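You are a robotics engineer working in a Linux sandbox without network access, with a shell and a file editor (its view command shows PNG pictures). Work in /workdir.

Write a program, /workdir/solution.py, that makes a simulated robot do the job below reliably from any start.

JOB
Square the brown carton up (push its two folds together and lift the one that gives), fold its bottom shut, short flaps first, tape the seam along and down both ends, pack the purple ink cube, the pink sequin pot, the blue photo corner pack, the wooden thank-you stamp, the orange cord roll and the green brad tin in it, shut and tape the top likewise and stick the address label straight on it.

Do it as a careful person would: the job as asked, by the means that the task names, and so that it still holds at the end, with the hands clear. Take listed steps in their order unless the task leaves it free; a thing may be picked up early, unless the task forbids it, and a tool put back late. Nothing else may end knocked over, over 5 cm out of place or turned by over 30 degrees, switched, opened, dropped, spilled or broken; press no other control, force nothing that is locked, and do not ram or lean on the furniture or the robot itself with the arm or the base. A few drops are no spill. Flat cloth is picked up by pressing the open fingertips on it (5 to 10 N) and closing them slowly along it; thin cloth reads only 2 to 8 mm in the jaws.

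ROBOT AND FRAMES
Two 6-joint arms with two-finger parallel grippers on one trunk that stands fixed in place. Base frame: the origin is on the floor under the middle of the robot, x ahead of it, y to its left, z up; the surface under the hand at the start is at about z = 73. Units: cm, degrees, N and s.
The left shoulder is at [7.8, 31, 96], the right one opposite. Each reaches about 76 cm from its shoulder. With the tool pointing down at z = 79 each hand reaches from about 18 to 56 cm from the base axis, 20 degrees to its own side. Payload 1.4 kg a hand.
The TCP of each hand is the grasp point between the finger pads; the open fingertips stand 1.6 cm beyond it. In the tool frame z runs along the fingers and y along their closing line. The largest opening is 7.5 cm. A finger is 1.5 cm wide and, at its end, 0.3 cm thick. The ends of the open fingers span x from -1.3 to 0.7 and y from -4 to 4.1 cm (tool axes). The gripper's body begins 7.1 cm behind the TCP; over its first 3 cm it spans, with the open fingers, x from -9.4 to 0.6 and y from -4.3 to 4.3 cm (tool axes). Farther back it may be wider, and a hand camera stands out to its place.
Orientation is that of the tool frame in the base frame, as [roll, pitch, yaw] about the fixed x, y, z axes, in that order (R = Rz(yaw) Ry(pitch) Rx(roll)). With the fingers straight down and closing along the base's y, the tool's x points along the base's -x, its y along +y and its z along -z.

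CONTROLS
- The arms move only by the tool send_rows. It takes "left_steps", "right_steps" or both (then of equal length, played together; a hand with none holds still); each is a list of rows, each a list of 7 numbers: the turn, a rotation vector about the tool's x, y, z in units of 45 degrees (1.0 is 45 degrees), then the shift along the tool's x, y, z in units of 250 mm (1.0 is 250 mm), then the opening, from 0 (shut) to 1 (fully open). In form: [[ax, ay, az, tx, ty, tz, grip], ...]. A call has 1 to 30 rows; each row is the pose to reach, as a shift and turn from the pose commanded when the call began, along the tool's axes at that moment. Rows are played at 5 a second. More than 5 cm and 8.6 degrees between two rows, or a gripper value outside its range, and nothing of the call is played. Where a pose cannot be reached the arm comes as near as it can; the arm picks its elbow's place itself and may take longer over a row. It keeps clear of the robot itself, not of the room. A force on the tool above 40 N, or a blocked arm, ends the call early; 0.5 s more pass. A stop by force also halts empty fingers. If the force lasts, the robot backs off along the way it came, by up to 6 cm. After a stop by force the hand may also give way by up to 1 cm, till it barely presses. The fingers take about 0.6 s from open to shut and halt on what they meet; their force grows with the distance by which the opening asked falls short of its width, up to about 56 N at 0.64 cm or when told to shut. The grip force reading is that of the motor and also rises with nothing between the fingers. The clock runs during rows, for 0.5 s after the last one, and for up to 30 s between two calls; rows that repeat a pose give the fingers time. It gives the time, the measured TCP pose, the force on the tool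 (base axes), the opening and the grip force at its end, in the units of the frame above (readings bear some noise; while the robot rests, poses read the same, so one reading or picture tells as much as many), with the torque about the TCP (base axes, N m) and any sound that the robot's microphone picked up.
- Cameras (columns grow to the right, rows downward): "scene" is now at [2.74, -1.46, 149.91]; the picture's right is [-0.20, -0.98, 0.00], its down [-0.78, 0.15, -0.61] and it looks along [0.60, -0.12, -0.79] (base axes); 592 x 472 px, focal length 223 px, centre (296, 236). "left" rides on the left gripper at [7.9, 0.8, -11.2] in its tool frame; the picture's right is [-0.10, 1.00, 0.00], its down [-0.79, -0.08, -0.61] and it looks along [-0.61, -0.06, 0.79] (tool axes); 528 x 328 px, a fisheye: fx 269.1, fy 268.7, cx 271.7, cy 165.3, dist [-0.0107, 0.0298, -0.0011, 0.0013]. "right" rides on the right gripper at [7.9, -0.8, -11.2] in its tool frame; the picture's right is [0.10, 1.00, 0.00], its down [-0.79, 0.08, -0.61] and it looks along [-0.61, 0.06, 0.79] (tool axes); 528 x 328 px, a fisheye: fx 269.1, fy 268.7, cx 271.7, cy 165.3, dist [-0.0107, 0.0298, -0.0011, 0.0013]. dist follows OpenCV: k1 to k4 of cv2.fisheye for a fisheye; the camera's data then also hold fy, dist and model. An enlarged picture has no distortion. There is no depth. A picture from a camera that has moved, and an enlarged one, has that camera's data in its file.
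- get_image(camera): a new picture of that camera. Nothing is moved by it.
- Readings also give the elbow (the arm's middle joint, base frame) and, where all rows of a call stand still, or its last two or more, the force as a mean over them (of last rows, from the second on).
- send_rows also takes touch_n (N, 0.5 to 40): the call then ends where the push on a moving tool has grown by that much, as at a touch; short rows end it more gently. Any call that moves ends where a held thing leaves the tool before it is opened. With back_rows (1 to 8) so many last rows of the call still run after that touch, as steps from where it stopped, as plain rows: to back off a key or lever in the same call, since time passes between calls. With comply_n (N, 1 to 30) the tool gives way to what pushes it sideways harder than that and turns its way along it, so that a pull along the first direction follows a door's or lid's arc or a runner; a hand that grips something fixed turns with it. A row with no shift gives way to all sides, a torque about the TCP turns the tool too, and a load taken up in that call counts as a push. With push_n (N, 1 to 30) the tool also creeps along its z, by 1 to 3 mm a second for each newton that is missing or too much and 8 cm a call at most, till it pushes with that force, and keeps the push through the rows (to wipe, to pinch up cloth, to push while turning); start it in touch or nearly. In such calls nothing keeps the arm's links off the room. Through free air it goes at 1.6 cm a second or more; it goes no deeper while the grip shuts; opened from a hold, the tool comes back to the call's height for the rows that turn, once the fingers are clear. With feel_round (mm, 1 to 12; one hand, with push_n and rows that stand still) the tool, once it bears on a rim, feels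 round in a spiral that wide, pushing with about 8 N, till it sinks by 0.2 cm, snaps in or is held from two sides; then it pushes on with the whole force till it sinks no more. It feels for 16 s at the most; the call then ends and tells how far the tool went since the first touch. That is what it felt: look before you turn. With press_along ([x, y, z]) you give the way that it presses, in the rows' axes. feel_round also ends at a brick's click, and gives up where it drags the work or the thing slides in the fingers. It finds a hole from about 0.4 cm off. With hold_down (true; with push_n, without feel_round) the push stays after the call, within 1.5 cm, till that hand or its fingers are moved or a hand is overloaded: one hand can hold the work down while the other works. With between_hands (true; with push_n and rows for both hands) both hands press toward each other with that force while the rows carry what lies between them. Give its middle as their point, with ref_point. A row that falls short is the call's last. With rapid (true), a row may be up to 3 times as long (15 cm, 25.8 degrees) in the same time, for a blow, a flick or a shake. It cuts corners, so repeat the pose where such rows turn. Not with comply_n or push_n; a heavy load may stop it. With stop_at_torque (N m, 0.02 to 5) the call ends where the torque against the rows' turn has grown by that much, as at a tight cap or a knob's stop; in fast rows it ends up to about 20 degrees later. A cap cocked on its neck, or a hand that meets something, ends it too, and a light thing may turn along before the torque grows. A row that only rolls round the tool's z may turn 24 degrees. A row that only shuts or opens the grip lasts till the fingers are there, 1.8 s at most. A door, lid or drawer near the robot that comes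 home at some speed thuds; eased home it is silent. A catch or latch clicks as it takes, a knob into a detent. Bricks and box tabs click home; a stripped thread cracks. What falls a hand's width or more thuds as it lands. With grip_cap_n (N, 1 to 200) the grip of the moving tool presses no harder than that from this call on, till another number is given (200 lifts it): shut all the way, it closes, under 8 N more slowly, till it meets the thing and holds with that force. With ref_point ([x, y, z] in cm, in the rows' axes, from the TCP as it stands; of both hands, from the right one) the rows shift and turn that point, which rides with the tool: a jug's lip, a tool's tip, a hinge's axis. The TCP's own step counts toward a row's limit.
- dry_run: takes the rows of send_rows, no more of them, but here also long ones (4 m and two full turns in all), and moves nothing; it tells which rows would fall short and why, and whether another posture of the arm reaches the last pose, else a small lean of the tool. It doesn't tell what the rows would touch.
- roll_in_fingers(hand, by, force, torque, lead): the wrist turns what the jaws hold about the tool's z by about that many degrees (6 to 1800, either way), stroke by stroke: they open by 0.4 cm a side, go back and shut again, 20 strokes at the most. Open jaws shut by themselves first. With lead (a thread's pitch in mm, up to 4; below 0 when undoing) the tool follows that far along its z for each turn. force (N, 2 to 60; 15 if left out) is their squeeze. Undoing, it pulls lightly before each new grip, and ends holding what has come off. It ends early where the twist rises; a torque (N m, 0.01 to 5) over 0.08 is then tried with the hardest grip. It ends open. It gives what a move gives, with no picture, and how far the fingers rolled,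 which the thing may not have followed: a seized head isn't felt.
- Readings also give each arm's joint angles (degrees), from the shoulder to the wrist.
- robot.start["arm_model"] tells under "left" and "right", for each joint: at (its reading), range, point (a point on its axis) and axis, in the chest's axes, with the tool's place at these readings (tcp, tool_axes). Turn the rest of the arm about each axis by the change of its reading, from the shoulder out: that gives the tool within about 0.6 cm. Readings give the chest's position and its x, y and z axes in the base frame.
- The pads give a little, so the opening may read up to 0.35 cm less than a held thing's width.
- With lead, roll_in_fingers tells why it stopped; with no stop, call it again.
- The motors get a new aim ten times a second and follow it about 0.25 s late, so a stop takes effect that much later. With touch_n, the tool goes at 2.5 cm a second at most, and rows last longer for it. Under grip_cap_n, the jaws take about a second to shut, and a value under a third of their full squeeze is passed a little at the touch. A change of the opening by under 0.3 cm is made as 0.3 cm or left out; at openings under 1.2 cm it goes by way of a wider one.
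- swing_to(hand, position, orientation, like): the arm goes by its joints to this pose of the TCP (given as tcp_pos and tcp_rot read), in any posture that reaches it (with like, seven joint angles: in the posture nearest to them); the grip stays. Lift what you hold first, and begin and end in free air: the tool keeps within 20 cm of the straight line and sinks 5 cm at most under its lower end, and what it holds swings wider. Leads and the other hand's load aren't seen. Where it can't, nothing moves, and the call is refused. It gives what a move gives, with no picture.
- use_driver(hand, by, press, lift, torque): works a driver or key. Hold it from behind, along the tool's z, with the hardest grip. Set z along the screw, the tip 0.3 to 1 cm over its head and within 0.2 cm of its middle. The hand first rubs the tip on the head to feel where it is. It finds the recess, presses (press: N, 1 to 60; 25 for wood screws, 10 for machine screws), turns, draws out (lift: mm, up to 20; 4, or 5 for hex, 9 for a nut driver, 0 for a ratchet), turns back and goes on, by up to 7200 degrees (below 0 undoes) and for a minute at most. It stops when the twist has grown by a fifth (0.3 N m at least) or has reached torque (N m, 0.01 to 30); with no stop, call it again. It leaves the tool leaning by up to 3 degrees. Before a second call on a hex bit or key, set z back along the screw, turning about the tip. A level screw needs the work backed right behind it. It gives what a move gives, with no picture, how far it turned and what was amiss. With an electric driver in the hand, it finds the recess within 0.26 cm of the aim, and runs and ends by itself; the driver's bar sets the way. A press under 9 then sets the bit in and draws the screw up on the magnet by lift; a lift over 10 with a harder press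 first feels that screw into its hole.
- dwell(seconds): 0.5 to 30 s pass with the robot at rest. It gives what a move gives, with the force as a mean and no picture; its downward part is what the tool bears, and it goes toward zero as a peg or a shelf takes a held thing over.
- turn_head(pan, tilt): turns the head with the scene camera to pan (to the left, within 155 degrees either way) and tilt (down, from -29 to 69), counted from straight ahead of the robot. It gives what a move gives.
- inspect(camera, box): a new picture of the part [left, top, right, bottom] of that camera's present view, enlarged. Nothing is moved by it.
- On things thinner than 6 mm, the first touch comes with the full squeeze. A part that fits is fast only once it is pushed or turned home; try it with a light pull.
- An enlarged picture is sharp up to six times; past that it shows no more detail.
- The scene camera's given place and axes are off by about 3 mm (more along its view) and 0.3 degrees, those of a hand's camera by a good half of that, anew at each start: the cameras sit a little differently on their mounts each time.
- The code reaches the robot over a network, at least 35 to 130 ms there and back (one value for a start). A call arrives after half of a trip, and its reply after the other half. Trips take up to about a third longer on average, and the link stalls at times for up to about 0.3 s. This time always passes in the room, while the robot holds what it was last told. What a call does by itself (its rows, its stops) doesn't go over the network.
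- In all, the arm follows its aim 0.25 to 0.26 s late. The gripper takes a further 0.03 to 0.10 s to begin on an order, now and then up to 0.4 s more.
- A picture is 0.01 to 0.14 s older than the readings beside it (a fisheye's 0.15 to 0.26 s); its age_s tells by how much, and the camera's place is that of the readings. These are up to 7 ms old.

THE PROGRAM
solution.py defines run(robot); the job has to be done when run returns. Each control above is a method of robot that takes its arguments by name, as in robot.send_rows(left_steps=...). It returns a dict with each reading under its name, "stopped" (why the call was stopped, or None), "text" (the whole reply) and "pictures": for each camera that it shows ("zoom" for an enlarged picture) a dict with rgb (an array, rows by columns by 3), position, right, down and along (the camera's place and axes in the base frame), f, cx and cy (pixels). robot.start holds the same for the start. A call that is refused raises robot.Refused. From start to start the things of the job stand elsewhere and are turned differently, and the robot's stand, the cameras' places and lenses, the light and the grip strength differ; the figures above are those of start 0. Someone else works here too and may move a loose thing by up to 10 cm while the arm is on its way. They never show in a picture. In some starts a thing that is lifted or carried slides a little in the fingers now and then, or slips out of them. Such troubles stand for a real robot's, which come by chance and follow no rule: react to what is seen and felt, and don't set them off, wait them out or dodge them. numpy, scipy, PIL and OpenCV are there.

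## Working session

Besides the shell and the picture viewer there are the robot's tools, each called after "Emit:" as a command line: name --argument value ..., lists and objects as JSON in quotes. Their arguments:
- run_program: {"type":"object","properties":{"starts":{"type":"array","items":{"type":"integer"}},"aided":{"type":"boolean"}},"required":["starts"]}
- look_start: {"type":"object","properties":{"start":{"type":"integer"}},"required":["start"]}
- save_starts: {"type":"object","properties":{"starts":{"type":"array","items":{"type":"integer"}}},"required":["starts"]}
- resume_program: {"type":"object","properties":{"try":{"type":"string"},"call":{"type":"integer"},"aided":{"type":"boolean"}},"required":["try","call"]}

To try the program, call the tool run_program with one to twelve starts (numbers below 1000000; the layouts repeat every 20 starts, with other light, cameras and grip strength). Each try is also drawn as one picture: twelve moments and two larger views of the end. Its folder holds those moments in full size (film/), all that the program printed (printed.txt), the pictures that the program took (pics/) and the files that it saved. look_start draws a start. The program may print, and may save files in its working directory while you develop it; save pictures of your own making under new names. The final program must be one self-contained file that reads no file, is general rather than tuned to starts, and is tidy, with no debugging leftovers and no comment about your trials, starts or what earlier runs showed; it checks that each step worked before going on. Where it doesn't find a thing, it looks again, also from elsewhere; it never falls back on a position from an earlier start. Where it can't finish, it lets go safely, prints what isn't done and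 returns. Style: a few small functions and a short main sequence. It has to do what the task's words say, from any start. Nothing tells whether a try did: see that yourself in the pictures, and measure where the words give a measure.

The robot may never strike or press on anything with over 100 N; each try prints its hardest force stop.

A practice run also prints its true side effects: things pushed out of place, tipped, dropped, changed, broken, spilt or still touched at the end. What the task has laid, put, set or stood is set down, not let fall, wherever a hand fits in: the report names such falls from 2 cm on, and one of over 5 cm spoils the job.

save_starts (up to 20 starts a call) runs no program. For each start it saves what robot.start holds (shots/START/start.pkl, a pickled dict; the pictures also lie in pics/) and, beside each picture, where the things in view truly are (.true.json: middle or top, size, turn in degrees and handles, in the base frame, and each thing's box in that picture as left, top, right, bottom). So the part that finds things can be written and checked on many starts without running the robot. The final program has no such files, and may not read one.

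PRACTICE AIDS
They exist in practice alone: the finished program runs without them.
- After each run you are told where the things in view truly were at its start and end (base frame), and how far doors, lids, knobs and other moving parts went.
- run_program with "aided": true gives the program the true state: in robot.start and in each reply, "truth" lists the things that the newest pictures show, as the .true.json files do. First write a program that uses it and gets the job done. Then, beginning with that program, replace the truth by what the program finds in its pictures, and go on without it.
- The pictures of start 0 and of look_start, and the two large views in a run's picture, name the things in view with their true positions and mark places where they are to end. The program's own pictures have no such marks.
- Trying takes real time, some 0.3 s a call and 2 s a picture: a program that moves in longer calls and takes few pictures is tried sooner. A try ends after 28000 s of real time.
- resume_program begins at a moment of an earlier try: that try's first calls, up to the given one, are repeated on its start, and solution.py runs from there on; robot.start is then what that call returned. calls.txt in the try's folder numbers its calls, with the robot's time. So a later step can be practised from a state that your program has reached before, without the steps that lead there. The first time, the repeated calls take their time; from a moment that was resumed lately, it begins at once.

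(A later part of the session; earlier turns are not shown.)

```bash
cd /workdir && cat aid.py cam.py see.py box.py
```

```text
from core import *
import glob, os, re, json, pickle, time
T0=time.time(); SPENT={}
np.set_printoptions(precision=2, suppress=True, linewidth=170)
CALLS=[0]
def note(*a):
    print(f'[{CALLS[0]}]', *[(np.round(x,1) if isinstance(x,(float,np.ndarray)) else x) for x in a])
def check_rows(rows):
    for h,r in rows.items():
        q,m=inverse(h,np.array([x[0] for x in r]),np.array([x[1] for x in r]))
        if m[1:].min()<.4: note('REACH',h,m.argmin(),len(m),r[m.argmin()][0],q[m.argmin()].round())
_call=Arms.call
TRUTH={}
AIMS={}; LAST={}
def _c(self,name,**k):
    t=time.time(); r=_call(self,name,**k); CALLS[0]+=1; SPENT[name]=SPENT.get(name,0)+time.time()-t
    if r.get('stopped') or 'out of reach' in r.get('text',''): AIMS[CALLS[0]]=({h:self.pose(h) for h in HANDS},dict(self.grip))
    else: AIMS[CALLS[0]]=(dict(self.aim),dict(self.grip))
    j=LAST.get('job')
    if j and hasattr(j,'carton'): c=j.carton; AIMS[CALLS[0]]+=(pickle.dumps(((*c.foot[:2],c.yaw,c.stance,c.flaps,c.skew),j.room.__dict__,self.load)),)
    pickle.dump(AIMS,open('aims.pkl','wb'))
    if r.get('truth'): TRUTH.update({t['name']:t for t in r['truth']}); TRUTH['_now']={t['name']:t for t in r['truth']}
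    return r
Arms.call=_c
def start_no(): return int(re.findall(r'start(\d+)',os.getcwd())[-1])
def state(tag=''):
    s=[]
    for k,t in TRUTH.get('_now',{}).items():
        if 'carton' in k:
            n=''.join(w[0] for w in k.split()[2:]) or 'C'
            if n=='i': pass
            elif 'now' in t:
                if abs(t['now'])>1.5 and n not in('bw','rw','lw'): s.append(f"{n}={t['now']:.0f}")
            else: s.append(f"C{t['centre']} yaw{t['yaw']:.0f} tilt{t['tilt']}")
    note(tag,' '.join(s),'w',wall_angle())
def show(arms,tag,*hands,at=np.zeros(3)):
    for h in hands or HANDS:
        p,R=arms.pose(h); pc,Rc=arms.aim[h]
        note(tag,h[0],arms.point(h,at),'err',p-pc,'rerr',Rotation.from_matrix(R@Rc.T).as_rotvec(degrees=True),'F',arms.force(h),'o',arms.opening(h))
def wall_angle():
    T=TRUTH['_now']
    for k in ('left','right'):
        if f'brown carton {k} wall' in T: return T[f'brown carton {k} wall']['now']
    return 180-T['brown carton back wall']['now'] if 'brown carton back wall' in T else 90.0
def extra(r):
    return [l for l in r['text'].split('\n') if not re.match(r'(time_s|left|right|chest|head pan|truth|stops so|\s*$|\s*[\[{])',l)]
def true_gun(t,guess):
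    c,h=vec(*t['centre']),vec(*t['handles'][0])
    def res(v):
        R=Rotation.from_rotvec(v).as_matrix()@guess
        return np.r_[(R@vec(-9.2,-1.7,0)-(h-c))*10,wrap(heading(R@X)-t['yaw'])*np.linalg.norm(R[:2,0])*2,np.degrees(np.arccos(R[2,2]))-t['tilt'],v*3]
    R=Rotation.from_rotvec(optimize.least_squares(res,np.zeros(3)).x).as_matrix()@guess
    return c-R@vec(0,0,2.9),R
STAGE=['']
def stage(name): STAGE[0]=name; print(f'[{CALLS[0]}] ==== {name} wall {time.time()-T0:.0f} cpu {time.process_time():.0f}',{k:round(v) for k,v in SPENT.items()})
from core import *


# ---------------------------------------------------------------- cameras

def project(picture, points):
    """Pixels (column, row) of points in the base frame, in a picture without distortion."""
    d = points - picture["position"]
    across = np.stack([d @ picture["right"], d @ picture["down"]], -1)
    return vec(picture["cx"], picture["cy"]) + picture["f"] * across / (d @ picture["along"])[..., None]


def at_height(picture, pixels, z):
    """The points at height z that these pixels show."""
    across = (pixels - vec(picture["cx"], picture["cy"])) / picture["f"]
    rays = across @ np.array([picture["right"], picture["down"]]) + picture["along"]
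    return picture["position"] + rays * (z - picture["position"][2]) / rays[..., 2:]


def corners(middle, half, axes=np.eye(3)):
    return middle + (np.array(list(itertools.product((-1, 1), repeat=3))) * half) @ axes.T


class Eye:
    """The head camera, aimed at the table."""

    def __init__(self, arms):
        self.arms = arms
        arms.call("turn_head", pan=-15, tilt=55)
        self.whole = arms.call("get_image", camera="scene")["pictures"]["scene"]

    def look(self, points):
        """An enlarged picture that holds these points."""
        size = vec(*self.whole["rgb"].shape[1::-1])
        pixels = project(self.whole, points)
        low, high = pixels.min(0), pixels.max(0)
        half = size * np.clip(((high - low) / size).max(), 1 / 6, 1) / 2
        middle = np.clip((low + high) / 2, half, size - half)
        box = np.concatenate([middle - half, middle + half]).round().astype(int).tolist()
        return self.arms.call("inspect", camera="scene", box=box)["pictures"]["zoom"]
from cam import *


# ---------------------------------------------------------------- finding things

HUB, ROLLER, ROLLER_RADIUS = vec(3.7, .85, 5.3), vec(14.1, -5, 2.85), 1.25


def shades(picture):
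    """Images of log brightness, warmth (red over blue) and greenness."""
    red, green, blue = np.log(cv2.GaussianBlur(picture["rgb"].astype(np.float32), (0, 0), .8) + 4).transpose(2, 0, 1)
    return green, red - blue, green - (red + blue) / 2


def sample(image, pixels):
    return ndimage.map_coordinates(image, np.moveaxis(pixels[..., ::-1], -1, 0), order=1, mode="nearest")


def search(score, guess, spread, first=4000, rounds=12):
    """The parameters near guess with the best score(parameters, coarseness), and that score."""
    random = np.random.default_rng(0)
    tried = guess + random.uniform(-1, 1, (first, len(guess))) * spread
    for coarseness in np.geomspace(1, .15, rounds):
        scores = score(tried, coarseness)
        best = tried[np.argsort(-scores)[:20]]
        width = np.minimum(best.std(0), np.asarray(spread) * .2) + np.asarray(spread) * .01 * coarseness
        others = best[random.integers(0, 20, 300) * random.integers(0, 2, 300)]
        tried = np.concatenate([best, others + random.normal(size=others.shape) * width * random.random((300, 1)) * 2])
    return best[0], score(best[:1], .5)[0]


def contrast(picture, image, points, outward):
    """How clearly the image is higher inside an outline than outside, on average over the outline's points."""
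    inner, outer = (sample(image, project(picture, points + s * outward)) for s in (-1, 1))
    return np.tanh(inner - outer).mean(-1)


def ring(first=0, last=345, count=24):
    return rot(Z, np.linspace(first, last, count)) @ X


def find_rectangle(picture, image, z, half, guess, spread, sides=(0, 1, 2, 3), band=1.6, first=12000):
    """(x, y, yaw) of a level rectangle that is higher in the image than its surroundings by 1, and how well it fits."""
    outward = np.repeat(vec(-X, Y, X, -Y)[list(sides)], 12, 0)
    outline = (outward + np.cross(Z, outward) * np.tile(np.linspace(-.9, .9, 12), len(sides))[:, None]) * (*half, 0)

    def score(poses, coarseness):
        places, turns = np.column_stack([poses[:, :2], np.full(len(poses), z)])[:, None], rot(Z, -poses[:, 2])
        return contrast(picture, image, places + outline @ turns, band * coarseness * outward @ turns)

    return search(score, guess, spread, first)


def blobs(mask, least):
    """The pixels (column, row) of each connected part of the mask, the largest first."""
    labels, count = ndimage.label(ndimage.binary_opening(mask))
    sizes = np.bincount(labels.ravel(), minlength=2)[1:]
    return [np.argwhere(labels == i + 1)[:, ::-1].astype(float) for i in np.argsort(-sizes) if sizes[i] >= least]


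def find_gun(picture):
    """Origin and axes of the tape gun on the table, from its teal hub and handle."""
    _, warmth, greenness = shades(picture)
    scale = picture["f"] / np.linalg.norm(at_height(picture, vec(296, 236), TABLE) - picture["position"])
    parts = blobs((warmth < -.55) & (greenness > .12), 6 * scale ** 2)
    for handle, hub in itertools.permutations(parts[:5], 2):
        outlines = [cv2.convexHull(at_height(picture, part, z)[:, :2].astype(np.float32))
                    for part, z in ((handle, TABLE + 3.0), (hub, TABLE + 5.4))]
        (middle, size, _), (centre, width, _) = (cv2.minAreaRect(outline) for outline in outlines)
        span = vec(*centre, 0) - vec(*middle, 0)
        if max(size) > 12 and 5 < min(width) <= max(width) < 9 and 11 < np.linalg.norm(span) < 15:
            axes = rot(Z, heading(span) - 11.4)
            return vec(*centre, TABLE) - axes @ vec(3.7, .85, 0), axes
    raise Failed("the tape gun is not in view")


def fit_pose(picture, outlines, origin, axes, spread):
    """Origin and axes, near these, at which a thing's outlines (image, points, outward) fit best, and how well."""
    def moved(changes):
        return origin + changes[..., :3], Rotation.from_rotvec(changes[..., 3:], degrees=True).as_matrix() @ axes

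    def score(changes, coarseness):
        origins, turned = moved(changes)
        turned = turned.transpose(0, 2, 1)
        fits = [contrast(picture, image, origins[:, None] + points @ turned, outward @ turned * coarseness)
                for image, points, outward in outlines]
        return np.mean(fits, 0) - ((changes / spread) ** 2).sum(1) * .009

    change, fit = search(score, np.zeros(6), spread, 12000, 24)
    note("pose", change, fit * 100)
    return *moved(change), fit


def find_held_gun(picture, origin, axes):
    """Origin and axes of the gun in the hand, which are near these, from the outlines of its hub, tape and roller."""
    light, warmth, _ = shades(picture)
    rim = unit(np.cross((origin + axes @ ROLLER - picture["position"]) @ axes, Z))
    rim, span = rim * np.sign(rim[0]), np.linspace(vec(10.5, -.65, 2.85), vec(13, -5.55, 2.85), 10)
    outlines = [(warmth / .6, HUB + 3.85 * ring(), -ring())] * 2
    outlines += [(-light / .5, ROLLER + 2.45 * Z + 1.2 * ring(), ring()),
                 (warmth / .5, span + 2.42 * Z, Z[None]), (warmth / .5, span - 2.42 * Z, -Z[None]),
                 (warmth / .5, ROLLER + 1.27 * rim + np.linspace(-2, 2, 10)[:, None] * Z, rim[None])]
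    origin, axes, fit = fit_pose(picture, outlines, origin, axes, (2.5, 2.5, 2.5, 5.5, 5.5, 5.5))
    if fit < .45:
        raise Failed("the tape gun is not seen in the hand")
    return origin, axes


def find_label(picture, guess, spread):
    """Middle and axes of the label on its feeder; x runs along the label, away from its free end."""
    (x, y, yaw), fit = find_rectangle(picture, shades(picture)[0] / .6, TABLE + 7.5, (5.7, 3.8), guess, spread, band=.9)
    if fit < .55:
        raise Failed("the label is not in view")
    return vec(x, y, TABLE + 7.5), rot(Z, yaw)


class Room:
    """The table and the things round the carton."""

    def __init__(self, picture):
        light, warmth, _ = shades(picture)
        grid = np.stack(np.meshgrid(np.arange(15, 60, .25), np.arange(-70, 30), [TABLE], indexing="ij"), -1)[:, :, 0]
        profile = np.median(sample(light, project(picture, grid)), 1)
        self.edge = 16.3 + np.argmax(profile[4:] - profile[:-4]) / 4
        usual = np.percentile(sample(warmth, project(picture, grid[grid[:, 0, 0] > self.edge])), 40)
        self.gun = find_gun(picture)
        self.label = find_label(picture, vec(self.edge + 28, 12, 0), (14, 18, 35))
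        (x, y, yaw), _ = find_rectangle(picture, -light / .6, TABLE + .8, (7.9, 11.6), vec(self.edge + 13, 16, 0), (12, 18, 90), first=24000)
        self.tray = block((x, y, TABLE), (7.9, 11.6, 1), rot(Z, yaw))
        coolness = np.maximum(usual + .03 - warmth, 0) / .12
        (x, y, yaw), _ = find_rectangle(picture, coolness, TABLE, (2, 21), vec(self.edge + 42, -18, 0), (12, 22, 30), (0, 0, 0, 1, 3), 1.2)
        self.card = block(vec(x, y, TABLE + 14) + rot(Z, yaw) @ vec(5, 0, 0), (5, 23, 15), rot(Z, yaw) @ rot(Y, 8))
        self.flat = find_rectangle(picture, warmth / .15, TABLE + .9, (12.6, 18.4), vec(self.edge + 18, -24, 0), (14, 18, 45))
        self.packed = False

    def blocks(self):
        """What the arms have to keep clear of, but for the carton."""
        (label, along), (tray, half, across, _) = self.label, self.tray
        things = [block((self.edge + 50, 0, TABLE - 10), (51, 100, 10)), *BODY,
                  block((80, 66, 100), (50, 20, 50)), self.card,
                  block(label + along @ vec(2.6, 0, -3.8), (5.9, 6, 3.8), along), block(label, (5.7, 3.8, .1), along),
                  self.tray, block(tray, (6.1, 10, 1 if self.packed else 3.4), across)]
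        if self.gun:
            origin, axes = self.gun
            things += [block(origin + axes @ vec(3.7, .85, 2.7), (5, 2.1, 2.8), axes @ rot(Z, a)) for a in (0, 45, 90, 135)]
            things += [block(origin + axes @ vec(-8.9, -1.7, 2.9), (6.5, 1.2, 1.7), axes),
                       block(origin + axes @ vec(12, -2.5, 2.8), (4.5, 1.5, 2.8), axes @ rot(Z, -55))]
        return things
from see import *


# ---------------------------------------------------------------- the carton

LONG, WIDE, HIGH, FLAP, CARD = 22.0, 15.0, 10.1, 7.5, .35
FLAT, LYING, BOTTOM_UP, LYING_TAPED, UPRIGHT = range(5)
OPEN, HALF_SHUT, SHUT = (0, 0, 0, 0), (0, 0, 90, 90), (90, 90, 90, 90)


class Carton:
    """The carton on the table: x runs away from the robot, y along its long walls, z up from the table."""

    def __init__(self, x, y, yaw, stance, flaps=OPEN, skew=0.0):
        self.foot, self.yaw, self.axes = vec(x, y, TABLE), yaw, rot(Z, yaw)
        self.stance, self.flaps, self.skew, self.shut = stance, vec(*flaps), skew, min(flaps) > 60
        self.rim = HIGH + FLAP * (stance == BOTTOM_UP)
        self.top = self.rim + .3

    def folded(self, flaps):
        return Carton(*self.foot[:2], self.yaw, self.stance, flaps, self.skew)

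    def at(self, x, y, z):
        return self.foot + self.axes @ vec(x, y, z)

    def box(self, low, high):
        low, high = vec(*low), vec(*high)
        return block(self.at(*(low + high) / 2), (high - low) / 2, self.axes)

    def blocks(self):
        """The room that the carton takes."""
        if self.stance == FLAT:
            return [self.box((-12.6, -26, 0), (12.6, 11, 1.2))]
        if self.stance in (LYING, LYING_TAPED):
            return [self.box((-12.6, -11.4, 0), (12.6 if self.stance == LYING else 5.4, 11.4, 15.7))]
        return [self.box((-7.9, -11.4, 0), (7.9, 11.4, self.top if self.shut else self.top + FLAP))]


def panels(stance, shapes):
    """Corners of the four walls and their flaps, hinge first, for rows of (x, y, yaw, skew, four flap angles)."""
    outward, reach = vec(-X, X, Y, -Y), vec(WIDE, WIDE, LONG, LONG)[:, None] / 2 + CARD
    along = np.cross(Z, outward) * (reach[::-1] - .2)
    low = FLAP if stance in (LYING, BOTTOM_UP) else .2
    rim = np.broadcast_to(outward * reach + (low + HIGH) * Z, (len(shapes), 4, 3))
    flaps = FLAP * (cos(shapes[:, 4:, None]) * Z - sin(shapes[:, 4:, None]) * outward)
    quads = np.concatenate([np.stack([rim - along, rim + along, rim + along + way, rim - along + way], 2)
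                            for way in (-(low + HIGH) * Z, flaps)], 1)
    quads[..., 1] += quads[..., 0] * sin(shapes[:, 3, None, None])
    if stance in (LYING, LYING_TAPED):
        quads = (quads - (low + HIGH / 2) * Z) @ rot(Y, 90) + (WIDE / 2 + CARD) * Z
    return quads @ rot(Z, -shapes[:, 2])[:, None] + (shapes[:, :3] * (1, 1, 0) + TABLE * Z)[:, None, None]


def in_sight(eye, points, quads):
    """Which points are hidden from the eye by none of the quadrangles."""
    sides = np.stack(np.broadcast_arrays((quads[:, 1] - quads[:, 0]), quads[:, 3] - quads[:, 0], unit(points - eye)[:, None]), -1)
    u, v, depth = np.moveaxis((np.linalg.pinv(sides) @ (points[:, None] - quads[:, 0])[..., None])[..., 0], -1, 0)
    return ~((np.abs(u - .5) < .51) & (np.abs(v - .5) < .51) & (depth > .7)).any(1)


def find_carton(picture, guess, reach=12):
    """The squared carton near the guess, with its flap angles, and how well its edges fit the picture."""
    light, warmth, _ = shades(picture)
    eye, shape = picture["position"], vec(*guess.foot[:2], guess.yaw, 0, *guess.flaps)
    edges = [(panel, side, (side + 1) % 4, t) for panel in range(8) for side in range(4)
             if side or panel > 3 and guess.flaps[panel - 4] > 45
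             for t in np.linspace(.12, .88, 4 if side % 2 else 9 - panel % 4 // 2 * 3)]

    def outline(shapes, chosen):
        quads, (panel, first, last) = panels(guess.stance, shapes), chosen[:, :3].T.astype(int)
        ways = quads[:, panel, last] - quads[:, panel, first]
        return quads[:, panel, first] + ways * chosen[:, 3:], ways

    for band, spread, count in ((1.6, (reach, reach, 3 * reach, 0, 0, 0, 0, 0), 3000), (.9, (1, 1, 4, 8, 20, 20, 20, 20), 1000)):
        chosen = np.array(edges)
        chosen = chosen[in_sight(eye, outline(shape[None], chosen)[0][0], panels(guess.stance, shape[None])[0])]

        def score(shapes, coarseness):
            points, ways = outline(shapes, chosen)
            across = unit(np.cross(ways, points - eye)) * band * coarseness
            pixels = [project(picture, points + s * across) for s in (-1, 1)]
            steps = [(sample(image, pixels[0]) - sample(image, pixels[1])) / size for image, size in ((light, .5), (warmth, .15))]
            return np.tanh(np.hypot(*steps)).mean(1) - np.abs(shapes[:, 3:] - (0, *guess.flaps)).sum(1) * 3e-4

        shape, fit = search(score, shape, spread, count, 16)
    return Carton(*shape[:3], guess.stance, shape[4:], shape[3]), fit


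# ---------------------------------------------------------------- what all steps share

class Job:
    """The arms, the head camera and what is known of the table."""

    def __init__(self, robot):
        self.arms = Arms(robot)
        for hand in HANDS:
            self.arms.travel(hand, forward(hand, PARK[hand])[:2], 1, [block((50, 0, TABLE - 10), (100, 100, 20))])
        self.eye = Eye(self.arms)
        self.room = Room(self.eye.look(corners(vec(48, -15, TABLE), (32, 55, 0))))
        (x, y, yaw), _ = self.room.flat
        self.carton = Carton(*(vec(x, y, 0) + WIDE / 2 * rot(Z, yaw) @ Y)[:2], yaw, FLAT)

    def locate(self, guess, reach=12):
        """Find the squared carton near where it is thought to be."""
        picture = self.eye.look(corners(guess.at(0, 0, 11), (11 + reach / 2, 13 + reach / 2, 13)))
        self.carton, fit = find_carton(picture, guess, reach)
        seen(self, picture, guess, fit)
        return self.carton

    def locate_gun(self):
        self.room.gun = find_gun(self.eye.look(corners(self.room.gun[0] + 3 * Z, (24, 22, 3))))
        return self.room.gun

    def blocks(self):
        return self.room.blocks() + self.carton.blocks()

    def travel(self, hand, goal, grip, also=()):
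        self.arms.travel(hand, goal, grip, self.blocks() + list(also))

    def park(self, *hands):
        for hand in hands or HANDS:
            goal = forward(hand, PARK[hand])[:2]
            if np.linalg.norm(self.arms.aim[hand][0] - goal[0]) > 1:
                self.travel(hand, goal, self.arms.grip[hand])

    def middle_place(self, stance):
        """Where both hands reach into the carton."""
        return Carton(max(41, self.room.edge + 9), -15.5, 0, stance)

    def taping_place(self, stance):
        """Where the right arm passes the left one with the gun."""
        return Carton(max(42, self.room.edge + 11), -18.5, 37, stance, HALF_SHUT)

    def packing_place(self):
        """Where the right hand fits into the carton either way round."""
        return Carton(max(42, self.room.edge + 10), -25, 7, UPRIGHT)
```

```bash
cd /workdir && cat job.py
```

```text
from box import *


# ---------------------------------------------------------------- squaring the carton up

TIP = vec(-.25, 0, 1.6)
CORNER = vec(.5, 0, 1.6)
PAD = vec(.5, -3.75, 1.6)


def placed(point, axes, at):
    """The tool pose that puts the tool's point `at` on this point."""
    return point - axes @ at, axes


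def fold(angle, inward=0.0):
    """Where the right fold is, from the middle of the lowest wall, when the walls stand at this angle."""
    return vec(0, -LONG / 2 - (WIDE - inward) * cos(angle), CARD + (WIDE - inward) * sin(angle))


def hold_heights(arms, **heights):
    for _ in range(4):
        errors = {hand: height - arms.pose(hand)[0][2] for hand, height in heights.items()}
        if max(map(abs, errors.values())) > .07:
            arms.shift(**{hand: error * Z for hand, error in errors.items()})


def take_folds(job, carton):
    """Stand a fingertip on the table beside each fold of the flat carton."""
    arms, blocks = job.arms, job.room.blocks()

    def left(x, lean, pitch, twist):
        axes = tool(carton.yaw + twist, -lean, pitch)
        return [placed(carton.at(x, y, 0), axes, CORNER) for y in (12.6, 10.3)]

    def right(pitch, twist):
        axes = tool(carton.yaw + twist, 16, pitch)
        return [placed(carton.at(x, 0, 0) + carton.axes @ shift, axes, PAD) for shift in (-27.6 * Y, fold(90), fold(145))]

    x, *rest = easiest("left", ((0, -2, -3.5), (35, 28), (20, 30, 40, 50), (0, -12, 12, 24)), left, 0, blocks,
                       lambda x, lean, pitch, twist: abs(twist) / 3 - x - lean + abs(pitch - 30) / 5, room=2)
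    goals = {"left": (*left(x, *rest)[0], 0)}
    goals["right"] = (*right(*easiest("right", ((20, 30, 40), (0, -12, 12)), right, 1, blocks,
                                      lambda pitch, twist: pitch / 3 + abs(twist)))[0], 1)
    for hand, (p, axes, grip) in goals.items():
        job.travel(hand, (p + 5 * Z, axes), grip)
    arms.play({hand: [(p + 1.3 * Z, axes)] for hand, (p, axes, _) in goals.items()}, 2)
    arms.settle({hand: (p + 1.1 * Z, axes) for hand, (p, axes, _) in goals.items()}, .3)
    return x, {hand: arms.touch_down(hand) for hand in HANDS}


def pop_open(job, carton, floor, level):
    """Push the folds together at the height of their hinges and lift the right one; whether it gave."""
    arms, along = job.arms, carton.axes @ Y
    hold_heights(arms, left=floor["left"] + .25, right=floor["right"] + level)
    arms.shift(.5, left=-1.8 * along, right=.3 * along)
    arms.shift(left=-.5 * Z)

    def lag():
        p, axes = arms.aim["right"]
        return (p + axes @ PAD - arms.point("right", PAD)) @ along

    free = lag()
    for _ in range(10):
        arms.shift(right=.5 * along)
        if lag() - free > .6:
            break
    start, axes = arms.aim["right"]

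    def pushing(angle, by):
        return start + carton.axes @ (fold(angle) - fold(2)) + by * along, axes

    path = [pushing(angle, np.interp(angle, (2, 17, 45), (0, 5, 2.5))) for angle in range(5, 57, 4)]
    for part in (path[:4], path[4:8], path[8:]):
        arms.play({"right": part}, 1.5)
        note(wall_angle(), TRUTH["brown carton inside"]["top"][2], arms.force("right"), arms.point("right", PAD)[2])
    for angle in (60, 66, None):
        span = np.linalg.norm(arms.point("right", PAD) - arms.point("left", CORNER))
        note("span", span, arms.force("right"))
        if span < 34.5:
            return pushing
        if angle:
            path.append(pushing(angle, 2.5))
            arms.play({"right": path[-1:]}, 1.5)
    arms.play({"right": path[::-1] + [pushing(2, -2.5)]}, 1.5)
    return None


def lean_over(job, carton, start, end):
    """With a fingertip bearing on the top of the lying carton, lean its walls from start to end and let them back."""
    arms, step = job.arms, 4.5 * np.sign(end - start)
    axes, lowest = arms.aim["right"][1], arms.point("right", PAD)[2] - WIDE * (sin(start) - sin(end))
    way_back = []
    for angle in np.arange(start, end + 3 * step, step):
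        wall = carton.axes @ vec(0, -cos(angle), sin(angle))
        way_back.insert(0, (arms.aim["right"][0] + wall * (1 + abs(end - angle) / 40), axes))
        easing = np.clip((arms.force("right") @ wall - 7) / 25, -.2, .5)
        arms.shift(right=carton.axes @ (fold(angle + step) - fold(angle)) + easing * wall)
        note("lean", angle + step, wall_angle(), arms.force("right"), arms.point("right", PAD)[2] - lowest)
        if arms.point("right", PAD)[2] < lowest + .35:
            break
    arms.call("dwell", seconds=20)
    state()
    arms.play({"right": way_back + [(way_back[-1][0] + 4 * Z, axes)]}, 1.5)


def square_up(job):
    arms = job.arms
    carton = job.carton
    x, floor = take_folds(job, carton)
    pushing = pop_open(job, carton, floor, .8)
    if not pushing:
        raise Failed("the carton does not open")
    along = carton.axes @ Y
    slide = np.clip(carton.at(0, 11, 0)[1] + 12, 0, 10)
    arms.play({"right": [pushing(66, .8)], "left": [(arms.aim["left"][0] + 2 * Z, arms.aim["left"][1])]}, 1.5)
    note(floor, arms.pose("left")[0], arms.aim["left"][0]); state()
    foot, axes = arms.aim["left"]
    paths = {"left": [], "right": []}
    for t in np.linspace(0, 1, 9)[1:]:
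        p, turned = pushing(66 + 32 * t, .8 - .4 * t)
        paths["right"].append((p - slide * t * along - .3 * t * Z, turned))
        paths["left"].append((foot - slide * t * along + t * Z, axes))
    arms.play(paths)
    show(arms, "98", "right", at=PAD); state()
    for _ in range(4):
        if arms.force("right")[2] < 5:
            arms.shift(right=-.25 * Z)
    show(arms, "press", "right", at=PAD); state()
    arms.shift(left=axes @ vec(0, 0, -8) + 6 * Z)
    job.carton = Carton(*carton.at(0, -slide, 0)[:2], carton.yaw, LYING)
    job.park("left")
    state()
    lean_over(job, carton, 95, 134)
    job.park("right")
    job.locate(job.carton)


# ---------------------------------------------------------------- turning the carton over

HEEL = vec(-1, 0, 1.6)
MIDDLE = {BOTTOM_UP: FLAP + HIGH / 2, LYING_TAPED: CARD + WIDE / 2, UPRIGHT: (CARD + HIGH) / 2}
SQUEEZE = 9.0


def cone(spread, swing):
    """A tool that points to the right, but for a spread toward ahead (swing 0) or down (swing 90)."""
    slant = vec(cos(swing), 0, -sin(swing))
    z, x = sin(spread) * slant - cos(spread) * Y, cos(spread) * slant + sin(spread) * Y
    return np.column_stack([x, np.cross(z, x), z])


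def stand_up(job, goal):
    """Pinch the upper flap of the carton's open end, lift it, and roll the carton onto its other end as goal."""
    arms, carton, blocks = job.arms, job.carton, job.room.blocks()
    height, depth = 1.5 * CARD + WIDE, MIDDLE[goal.stance] + HIGH / 2
    first = carton.at(-HIGH / 2, 0, height)
    rolling = [goal.at(*(rot(Y, tilt) @ vec(-depth, 0, height) - (WIDE / 2 + CARD) * X)) for tilt in (65, 72, 78, 84, 90)]
    top = TABLE + np.hypot(depth, height) + 1.3
    hinges = [first]
    for t, rise in ((.15, .4), (.3, .75), (.5, 1), (.75, 1), (1, .9)):
        hinges.append((first + (rolling[0] - first) * t) * (1, 1, 0) + Z * (first[2] + (top - first[2]) * rise))
    hinges += rolling
    yaws = np.interp(range(11), (0, 5), (carton.yaw, goal.yaw))

    def poses(spread, swing, y):
        swings = np.interp(range(11), (0, 2, 5, 6, 10), (swing, swing + 5, 76, 77, 86))
        path = [placed(hinge + rot(Z, yaw) @ (rot(Y, angle) @ vec(-4.3, y, 0)), rot(Z, yaw) @ cone(spread, angle), TIP)
                for hinge, yaw, angle in zip(hinges, yaws, swings)]
        edge, slant = carton.at(-HIGH / 2 - FLAP, y, height + .7), carton.axes @ rot(Y, swing) @ X
        return [placed(edge + deep * slant, path[0][1], TIP) for deep in (-3, 3.2)] + path

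    path = poses(*easiest("left", ((40, 50, 60, 70), (20, 28, 36), (0, 2.5, 5)), poses, .8, blocks,
                          lambda spread, swing, y: abs(spread - 50) / 5 + swing / 2 + y))
    job.travel("left", path[0], .8)
    arms.settle({"left": path[0]}, .3)
    sag = arms.aim["left"][0] - path[0][0]
    path = [(p + sag, axes) for p, axes in path]
    arms.play({"left": path[1:2]}, 1.5)
    arms.play({"left": [(*path[1], .4), (*path[2], .1), (*path[2], 0), (*path[2], 0)]}, 1)
    note(arms.opening("left")); state()
    for part in (path[3:5], path[5:8], path[8:9], path[9:]):
        arms.play({"left": part}, 1.5, 4)
        note(arms.force("left")); state()
    p, axes = path[-1]
    arms.play({"left": [(p, axes, .5), (p + goal.axes @ vec(-.8, 0, .6), axes, .9),
                        (p + goal.axes @ vec(-1, 1, 1.2), axes, .9), (p + goal.axes @ vec(-.8, 4, 6), axes, .9)]}, 1.5)
    state()
    job.carton = goal
    job.park("left")
    job.locate(goal)


def quarter_turn(job, goal):
    """Take the taped carton between two fingertips, off its middle, so that it swings over as it is lifted."""
    arms, carton, blocks = job.arms, job.carton, job.room.blocks()
    spot = vec(-4.5, 0, -.2) if carton.stance == BOTTOM_UP else vec(-4, 0, -.2)
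    start, end = carton.at(*spot + MIDDLE[carton.stance] * Z), goal.at(*rot(Y, 90) @ spot + MIDDLE[goal.stance] * Z)
    top = TABLE + np.hypot(start[2] - TABLE, end[2] - TABLE) + 1.8
    way = [start, start + 1.5 * Z, start * (1, 1, 0) + (top - 2) * Z]
    way += [(start + (end - 5 * goal.axes @ X - start) * t) * (1, 1, 0) + top * Z for t in (.2, .6, 1)]
    way += [end + goal.axes @ vec(x, 0, z) for x, z in ((-3, top - 2 - end[2]), (-1, 2), (-.4, 1), (0, .4), (0, -.2))]
    frames = rot(Z, np.interp(range(len(way)), (2, 5), (carton.yaw, goal.yaw)))

    def holding(hand, depth, lean, pitch):
        return [placed(p + axes @ Y * SIDE[hand] * (LONG / 2 + CARD - depth), axes @ tool(0, -SIDE[hand] * lean, pitch),
                       CORNER if pitch > 0 else HEEL) for p, axes in zip(way, frames)]

    slants = {hand: easiest(hand, ((45, 55, 65), (-25, -12, 12, 25, 38, 50)), lambda *slant: holding(hand, 0, *slant) + holding(hand, -4, *slant),
                            0, blocks, lambda lean, pitch: abs(pitch) / 3 + abs(lean - 55) / 5) for hand in HANDS}

    def squeeze(depth, i, force):
        arms.play({hand: [braced(hand, *holding(hand, depth, *slants[hand])[i], (-SIDE[hand] * force * frames[i] @ Y, TIP))]
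                   for hand in HANDS}, 1, 3)
        note(round(depth, 1), arms.force("left"), arms.force("right"), *[(arms.point(h, TIP) - way[i]) @ frames[i] for h in HANDS], brief(), *extra(arms.reading))
        return (arms.force("left") - arms.force("right")) @ frames[i] @ Y / 2

    for hand in HANDS:
        job.travel(hand, holding(hand, -4, *slants[hand])[0], 0)
    squeeze(-1.5, 0, 0)
    for depth in np.arange(0, 2.1, .4):
        if squeeze(depth, 0, 2) > 3:
            break
    for i in (0, *range(len(way))):
        push = squeeze(depth, i, SQUEEZE)
        if push < 3 or i > 7 and (arms.force("left") + arms.force("right"))[2] > 7:
            break
        depth += np.clip((SQUEEZE - push) / 15, -.3, .3)
    squeeze(depth, i, 0)
    squeeze(-4, i, 0)
    job.carton = goal
    job.park()
    job.locate(goal)


def slide(job, goal):
    """Pinch the near long flap and slide the carton over the table to the goal."""
    arms = job.arms
    for _ in range(4):
        carton = job.carton
        if np.linalg.norm(carton.foot - goal.foot) < 2 and abs(carton.yaw - goal.yaw) < 5:
            return
        places = [Carton(*(carton.foot + (goal.foot - carton.foot) * t)[:2], carton.yaw + (goal.yaw - carton.yaw) * t, carton.stance)
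                  for t in np.linspace(0, 1, 5)]

        def poses(lean, y):
            return [placed(place.at(-(WIDE + CARD) / 2, y, place.rim + FLAP + z), tool(place.yaw, -lean, 0, 90), TIP)
                    for place, z in zip([carton] + places + [goal], (3, *[-3] * 5, 3))]

        path = poses(*easiest("left", ((20, 30, 40), (0, 3, 6)), poses, .8, job.room.blocks(), lambda lean, y: lean / 5 + y))
        job.travel("left", path[0], .8)
        arms.settle({"left": path[0]}, .3)
        sag = arms.aim["left"][0] - path[0][0]
        path = [(p + sag, axes) for p, axes in path]
        arms.play({"left": path[1:2]}, 1.5)
        arms.play({"left": [(*path[1], grip) for grip in (.5, .3, .15, 0, 0)]})
        arms.play({"left": path[2:-1]}, 1, 3)
        arms.jaws(left=.6)
        arms.play({"left": path[-1:]}, 1.5)
        job.carton = goal
        job.park("left")
        job.locate(goal)
    raise Failed("the carton does not slide into place")


# ---------------------------------------------------------------- shutting an end

def on_flap(hinge, outward, angle, radius):
    """A point on the outer face of a flap that is folded by this angle."""
    return hinge + (CARD * cos(angle) - radius * sin(angle)) * outward + (radius * cos(angle) + CARD * sin(angle)) * Z


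def fold_short_flaps(job):
    """Fold both short flaps in as far as they go and hold them there, so that they spring back to level."""
    arms, carton, blocks = job.arms, job.carton, job.room.blocks()
    rim = carton.rim
    long_flaps = [carton.box((s * 7.7 - .2, -11, 0), (s * 7.7 + .2, 11, rim + FLAP)) for s in (1, -1)]

    def arc(hand, pitch, angles=(-18, 90, 135)):
        outward = SIDE[hand] * carton.axes @ Y
        axes = tool(carton.yaw, -30 * SIDE[hand], pitch, 90 * SIDE[hand])
        return [placed(on_flap(carton.at(0, SIDE[hand] * LONG / 2, rim - CARD), outward, angle, 5.6), axes, TIP) for angle in angles]

    pitch = {hand: easiest(hand, ((0, 4, 8, 12, 16),), lambda pitch: arc(hand, pitch), .6, blocks + long_flaps,
                           lambda pitch: pitch * 2, room=1)[0] for hand in HANDS}
    for hand in HANDS:
        job.travel(hand, arc(hand, pitch[hand], [-35])[0], .6)
    offsets = {hand: np.zeros(3) for hand in HANDS}
    for angle in (-20, -10, 0, 6, 12, 18, 24, 32, 40, 50, 60, 70, 80, 90, 100, 110, 118, 125, 130, 135, 140):
        arms.track({hand: arc(hand, pitch[hand], [angle])[0] for hand in HANDS}, dict.fromkeys(HANDS, TIP), offsets)
        if angle > 85 and angle % 10 == 0 and angle not in range(100, 135): note(angle, arms.force("left"), arms.force("right"), offsets["left"], offsets["right"]); state()
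        if max(np.linalg.norm(arms.force(hand)) for hand in HANDS) > 14:
            if angle < 120:
                raise Failed("the short flaps do not fold")
            break
    arms.call("dwell", seconds=20)
    arms.play({hand: arc(hand, pitch[hand], range(120, 29, -15)) for hand in HANDS}, 2)
    arms.shift(left=3 * Z, right=3 * Z)
    job.park()
    job.locate(carton.folded(HALF_SHUT))


def fold_long_flaps(job):
    """Fold both long flaps down by the fingers' sloping sides, and leave the fingers lying across the seam."""
    arms, carton = job.arms, job.carton

    def pose(hand, angle, axes, above=0):
        slope = min(26 if hand == "left" else 50, 90 - angle)
        x = (WIDE + CARD) / 2 - FLAP * sin(angle) + 2.1 * cos(slope)
        z = carton.top + FLAP * cos(angle) - 2.1 * sin(slope) + above
        return placed(carton.at(SIDE[hand] * x, SIDE[hand] * 2.5, z), axes, HEEL)

    def right(lean, pitch):
        return [pose("right", angle, tool(carton.yaw, lean, pitch), 3) for angle in (-10, 90)]

    axes = {"left": tool(carton.yaw, -48, 0, 180 + ROLL), "right": tool(carton.yaw, *easiest(
        "right", ((0, 8, 16), range(-8, 13, 4)), right, 0, job.room.blocks(), lambda lean, pitch: 2.5 * abs(pitch + 4) - lean))}

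    def poses(angle, above=0):
        return {hand: pose(hand, angle, axes[hand], above) for hand in HANDS}

    for hand, goal in poses(-10, 3).items():
        job.travel(hand, goal, 0)
    tips, offsets = dict.fromkeys(HANDS, HEEL), dict.fromkeys(HANDS, np.zeros(3))
    arms.track(poses(-10, 1.5), tips, offsets)
    for angle in (-10, -4, 1, 6, 11, 16, 21, 27, 34, 42, 50, 59, 68, 76, 83, 88, 90):
        before = dict(offsets)
        arms.track(poses(angle), tips, offsets)
        for hand in HANDS:
            if angle > (55 if hand == "left" else 0):
                flap = carton.axes @ vec(-SIDE[hand] * sin(angle), 0, cos(angle))
                excess = arms.force(hand) @ flap - np.interp(angle, (0, 10, 25, 60, 90), (3, 9, 9, 1, -1))
                easing = np.clip((excess - np.clip(excess, -2.5, 2.5)) / 14, -.25, .5)
                offsets[hand] = offsets[hand] + flap * (easing - (offsets[hand] - before[hand]) @ flap)
        note(angle, *[arms.force(h) @ carton.axes for h in HANDS], *[(arms.point(h, HEEL) - poses(angle)[h][0] - axes[h] @ HEEL) @ carton.axes for h in HANDS], brief())
        if max(np.linalg.norm(arms.force(hand)) for hand in HANDS) > 25:
            if angle < 80:
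                raise Failed("the long flaps do not fold")
            break
    job.carton = carton.folded(SHUT)
ROLL = 12 * np.sign((tool(0, -48, 0, 192) - tool(0, -48, 0, 180))[2] @ vec(-8.4, 0, -6.8))
```

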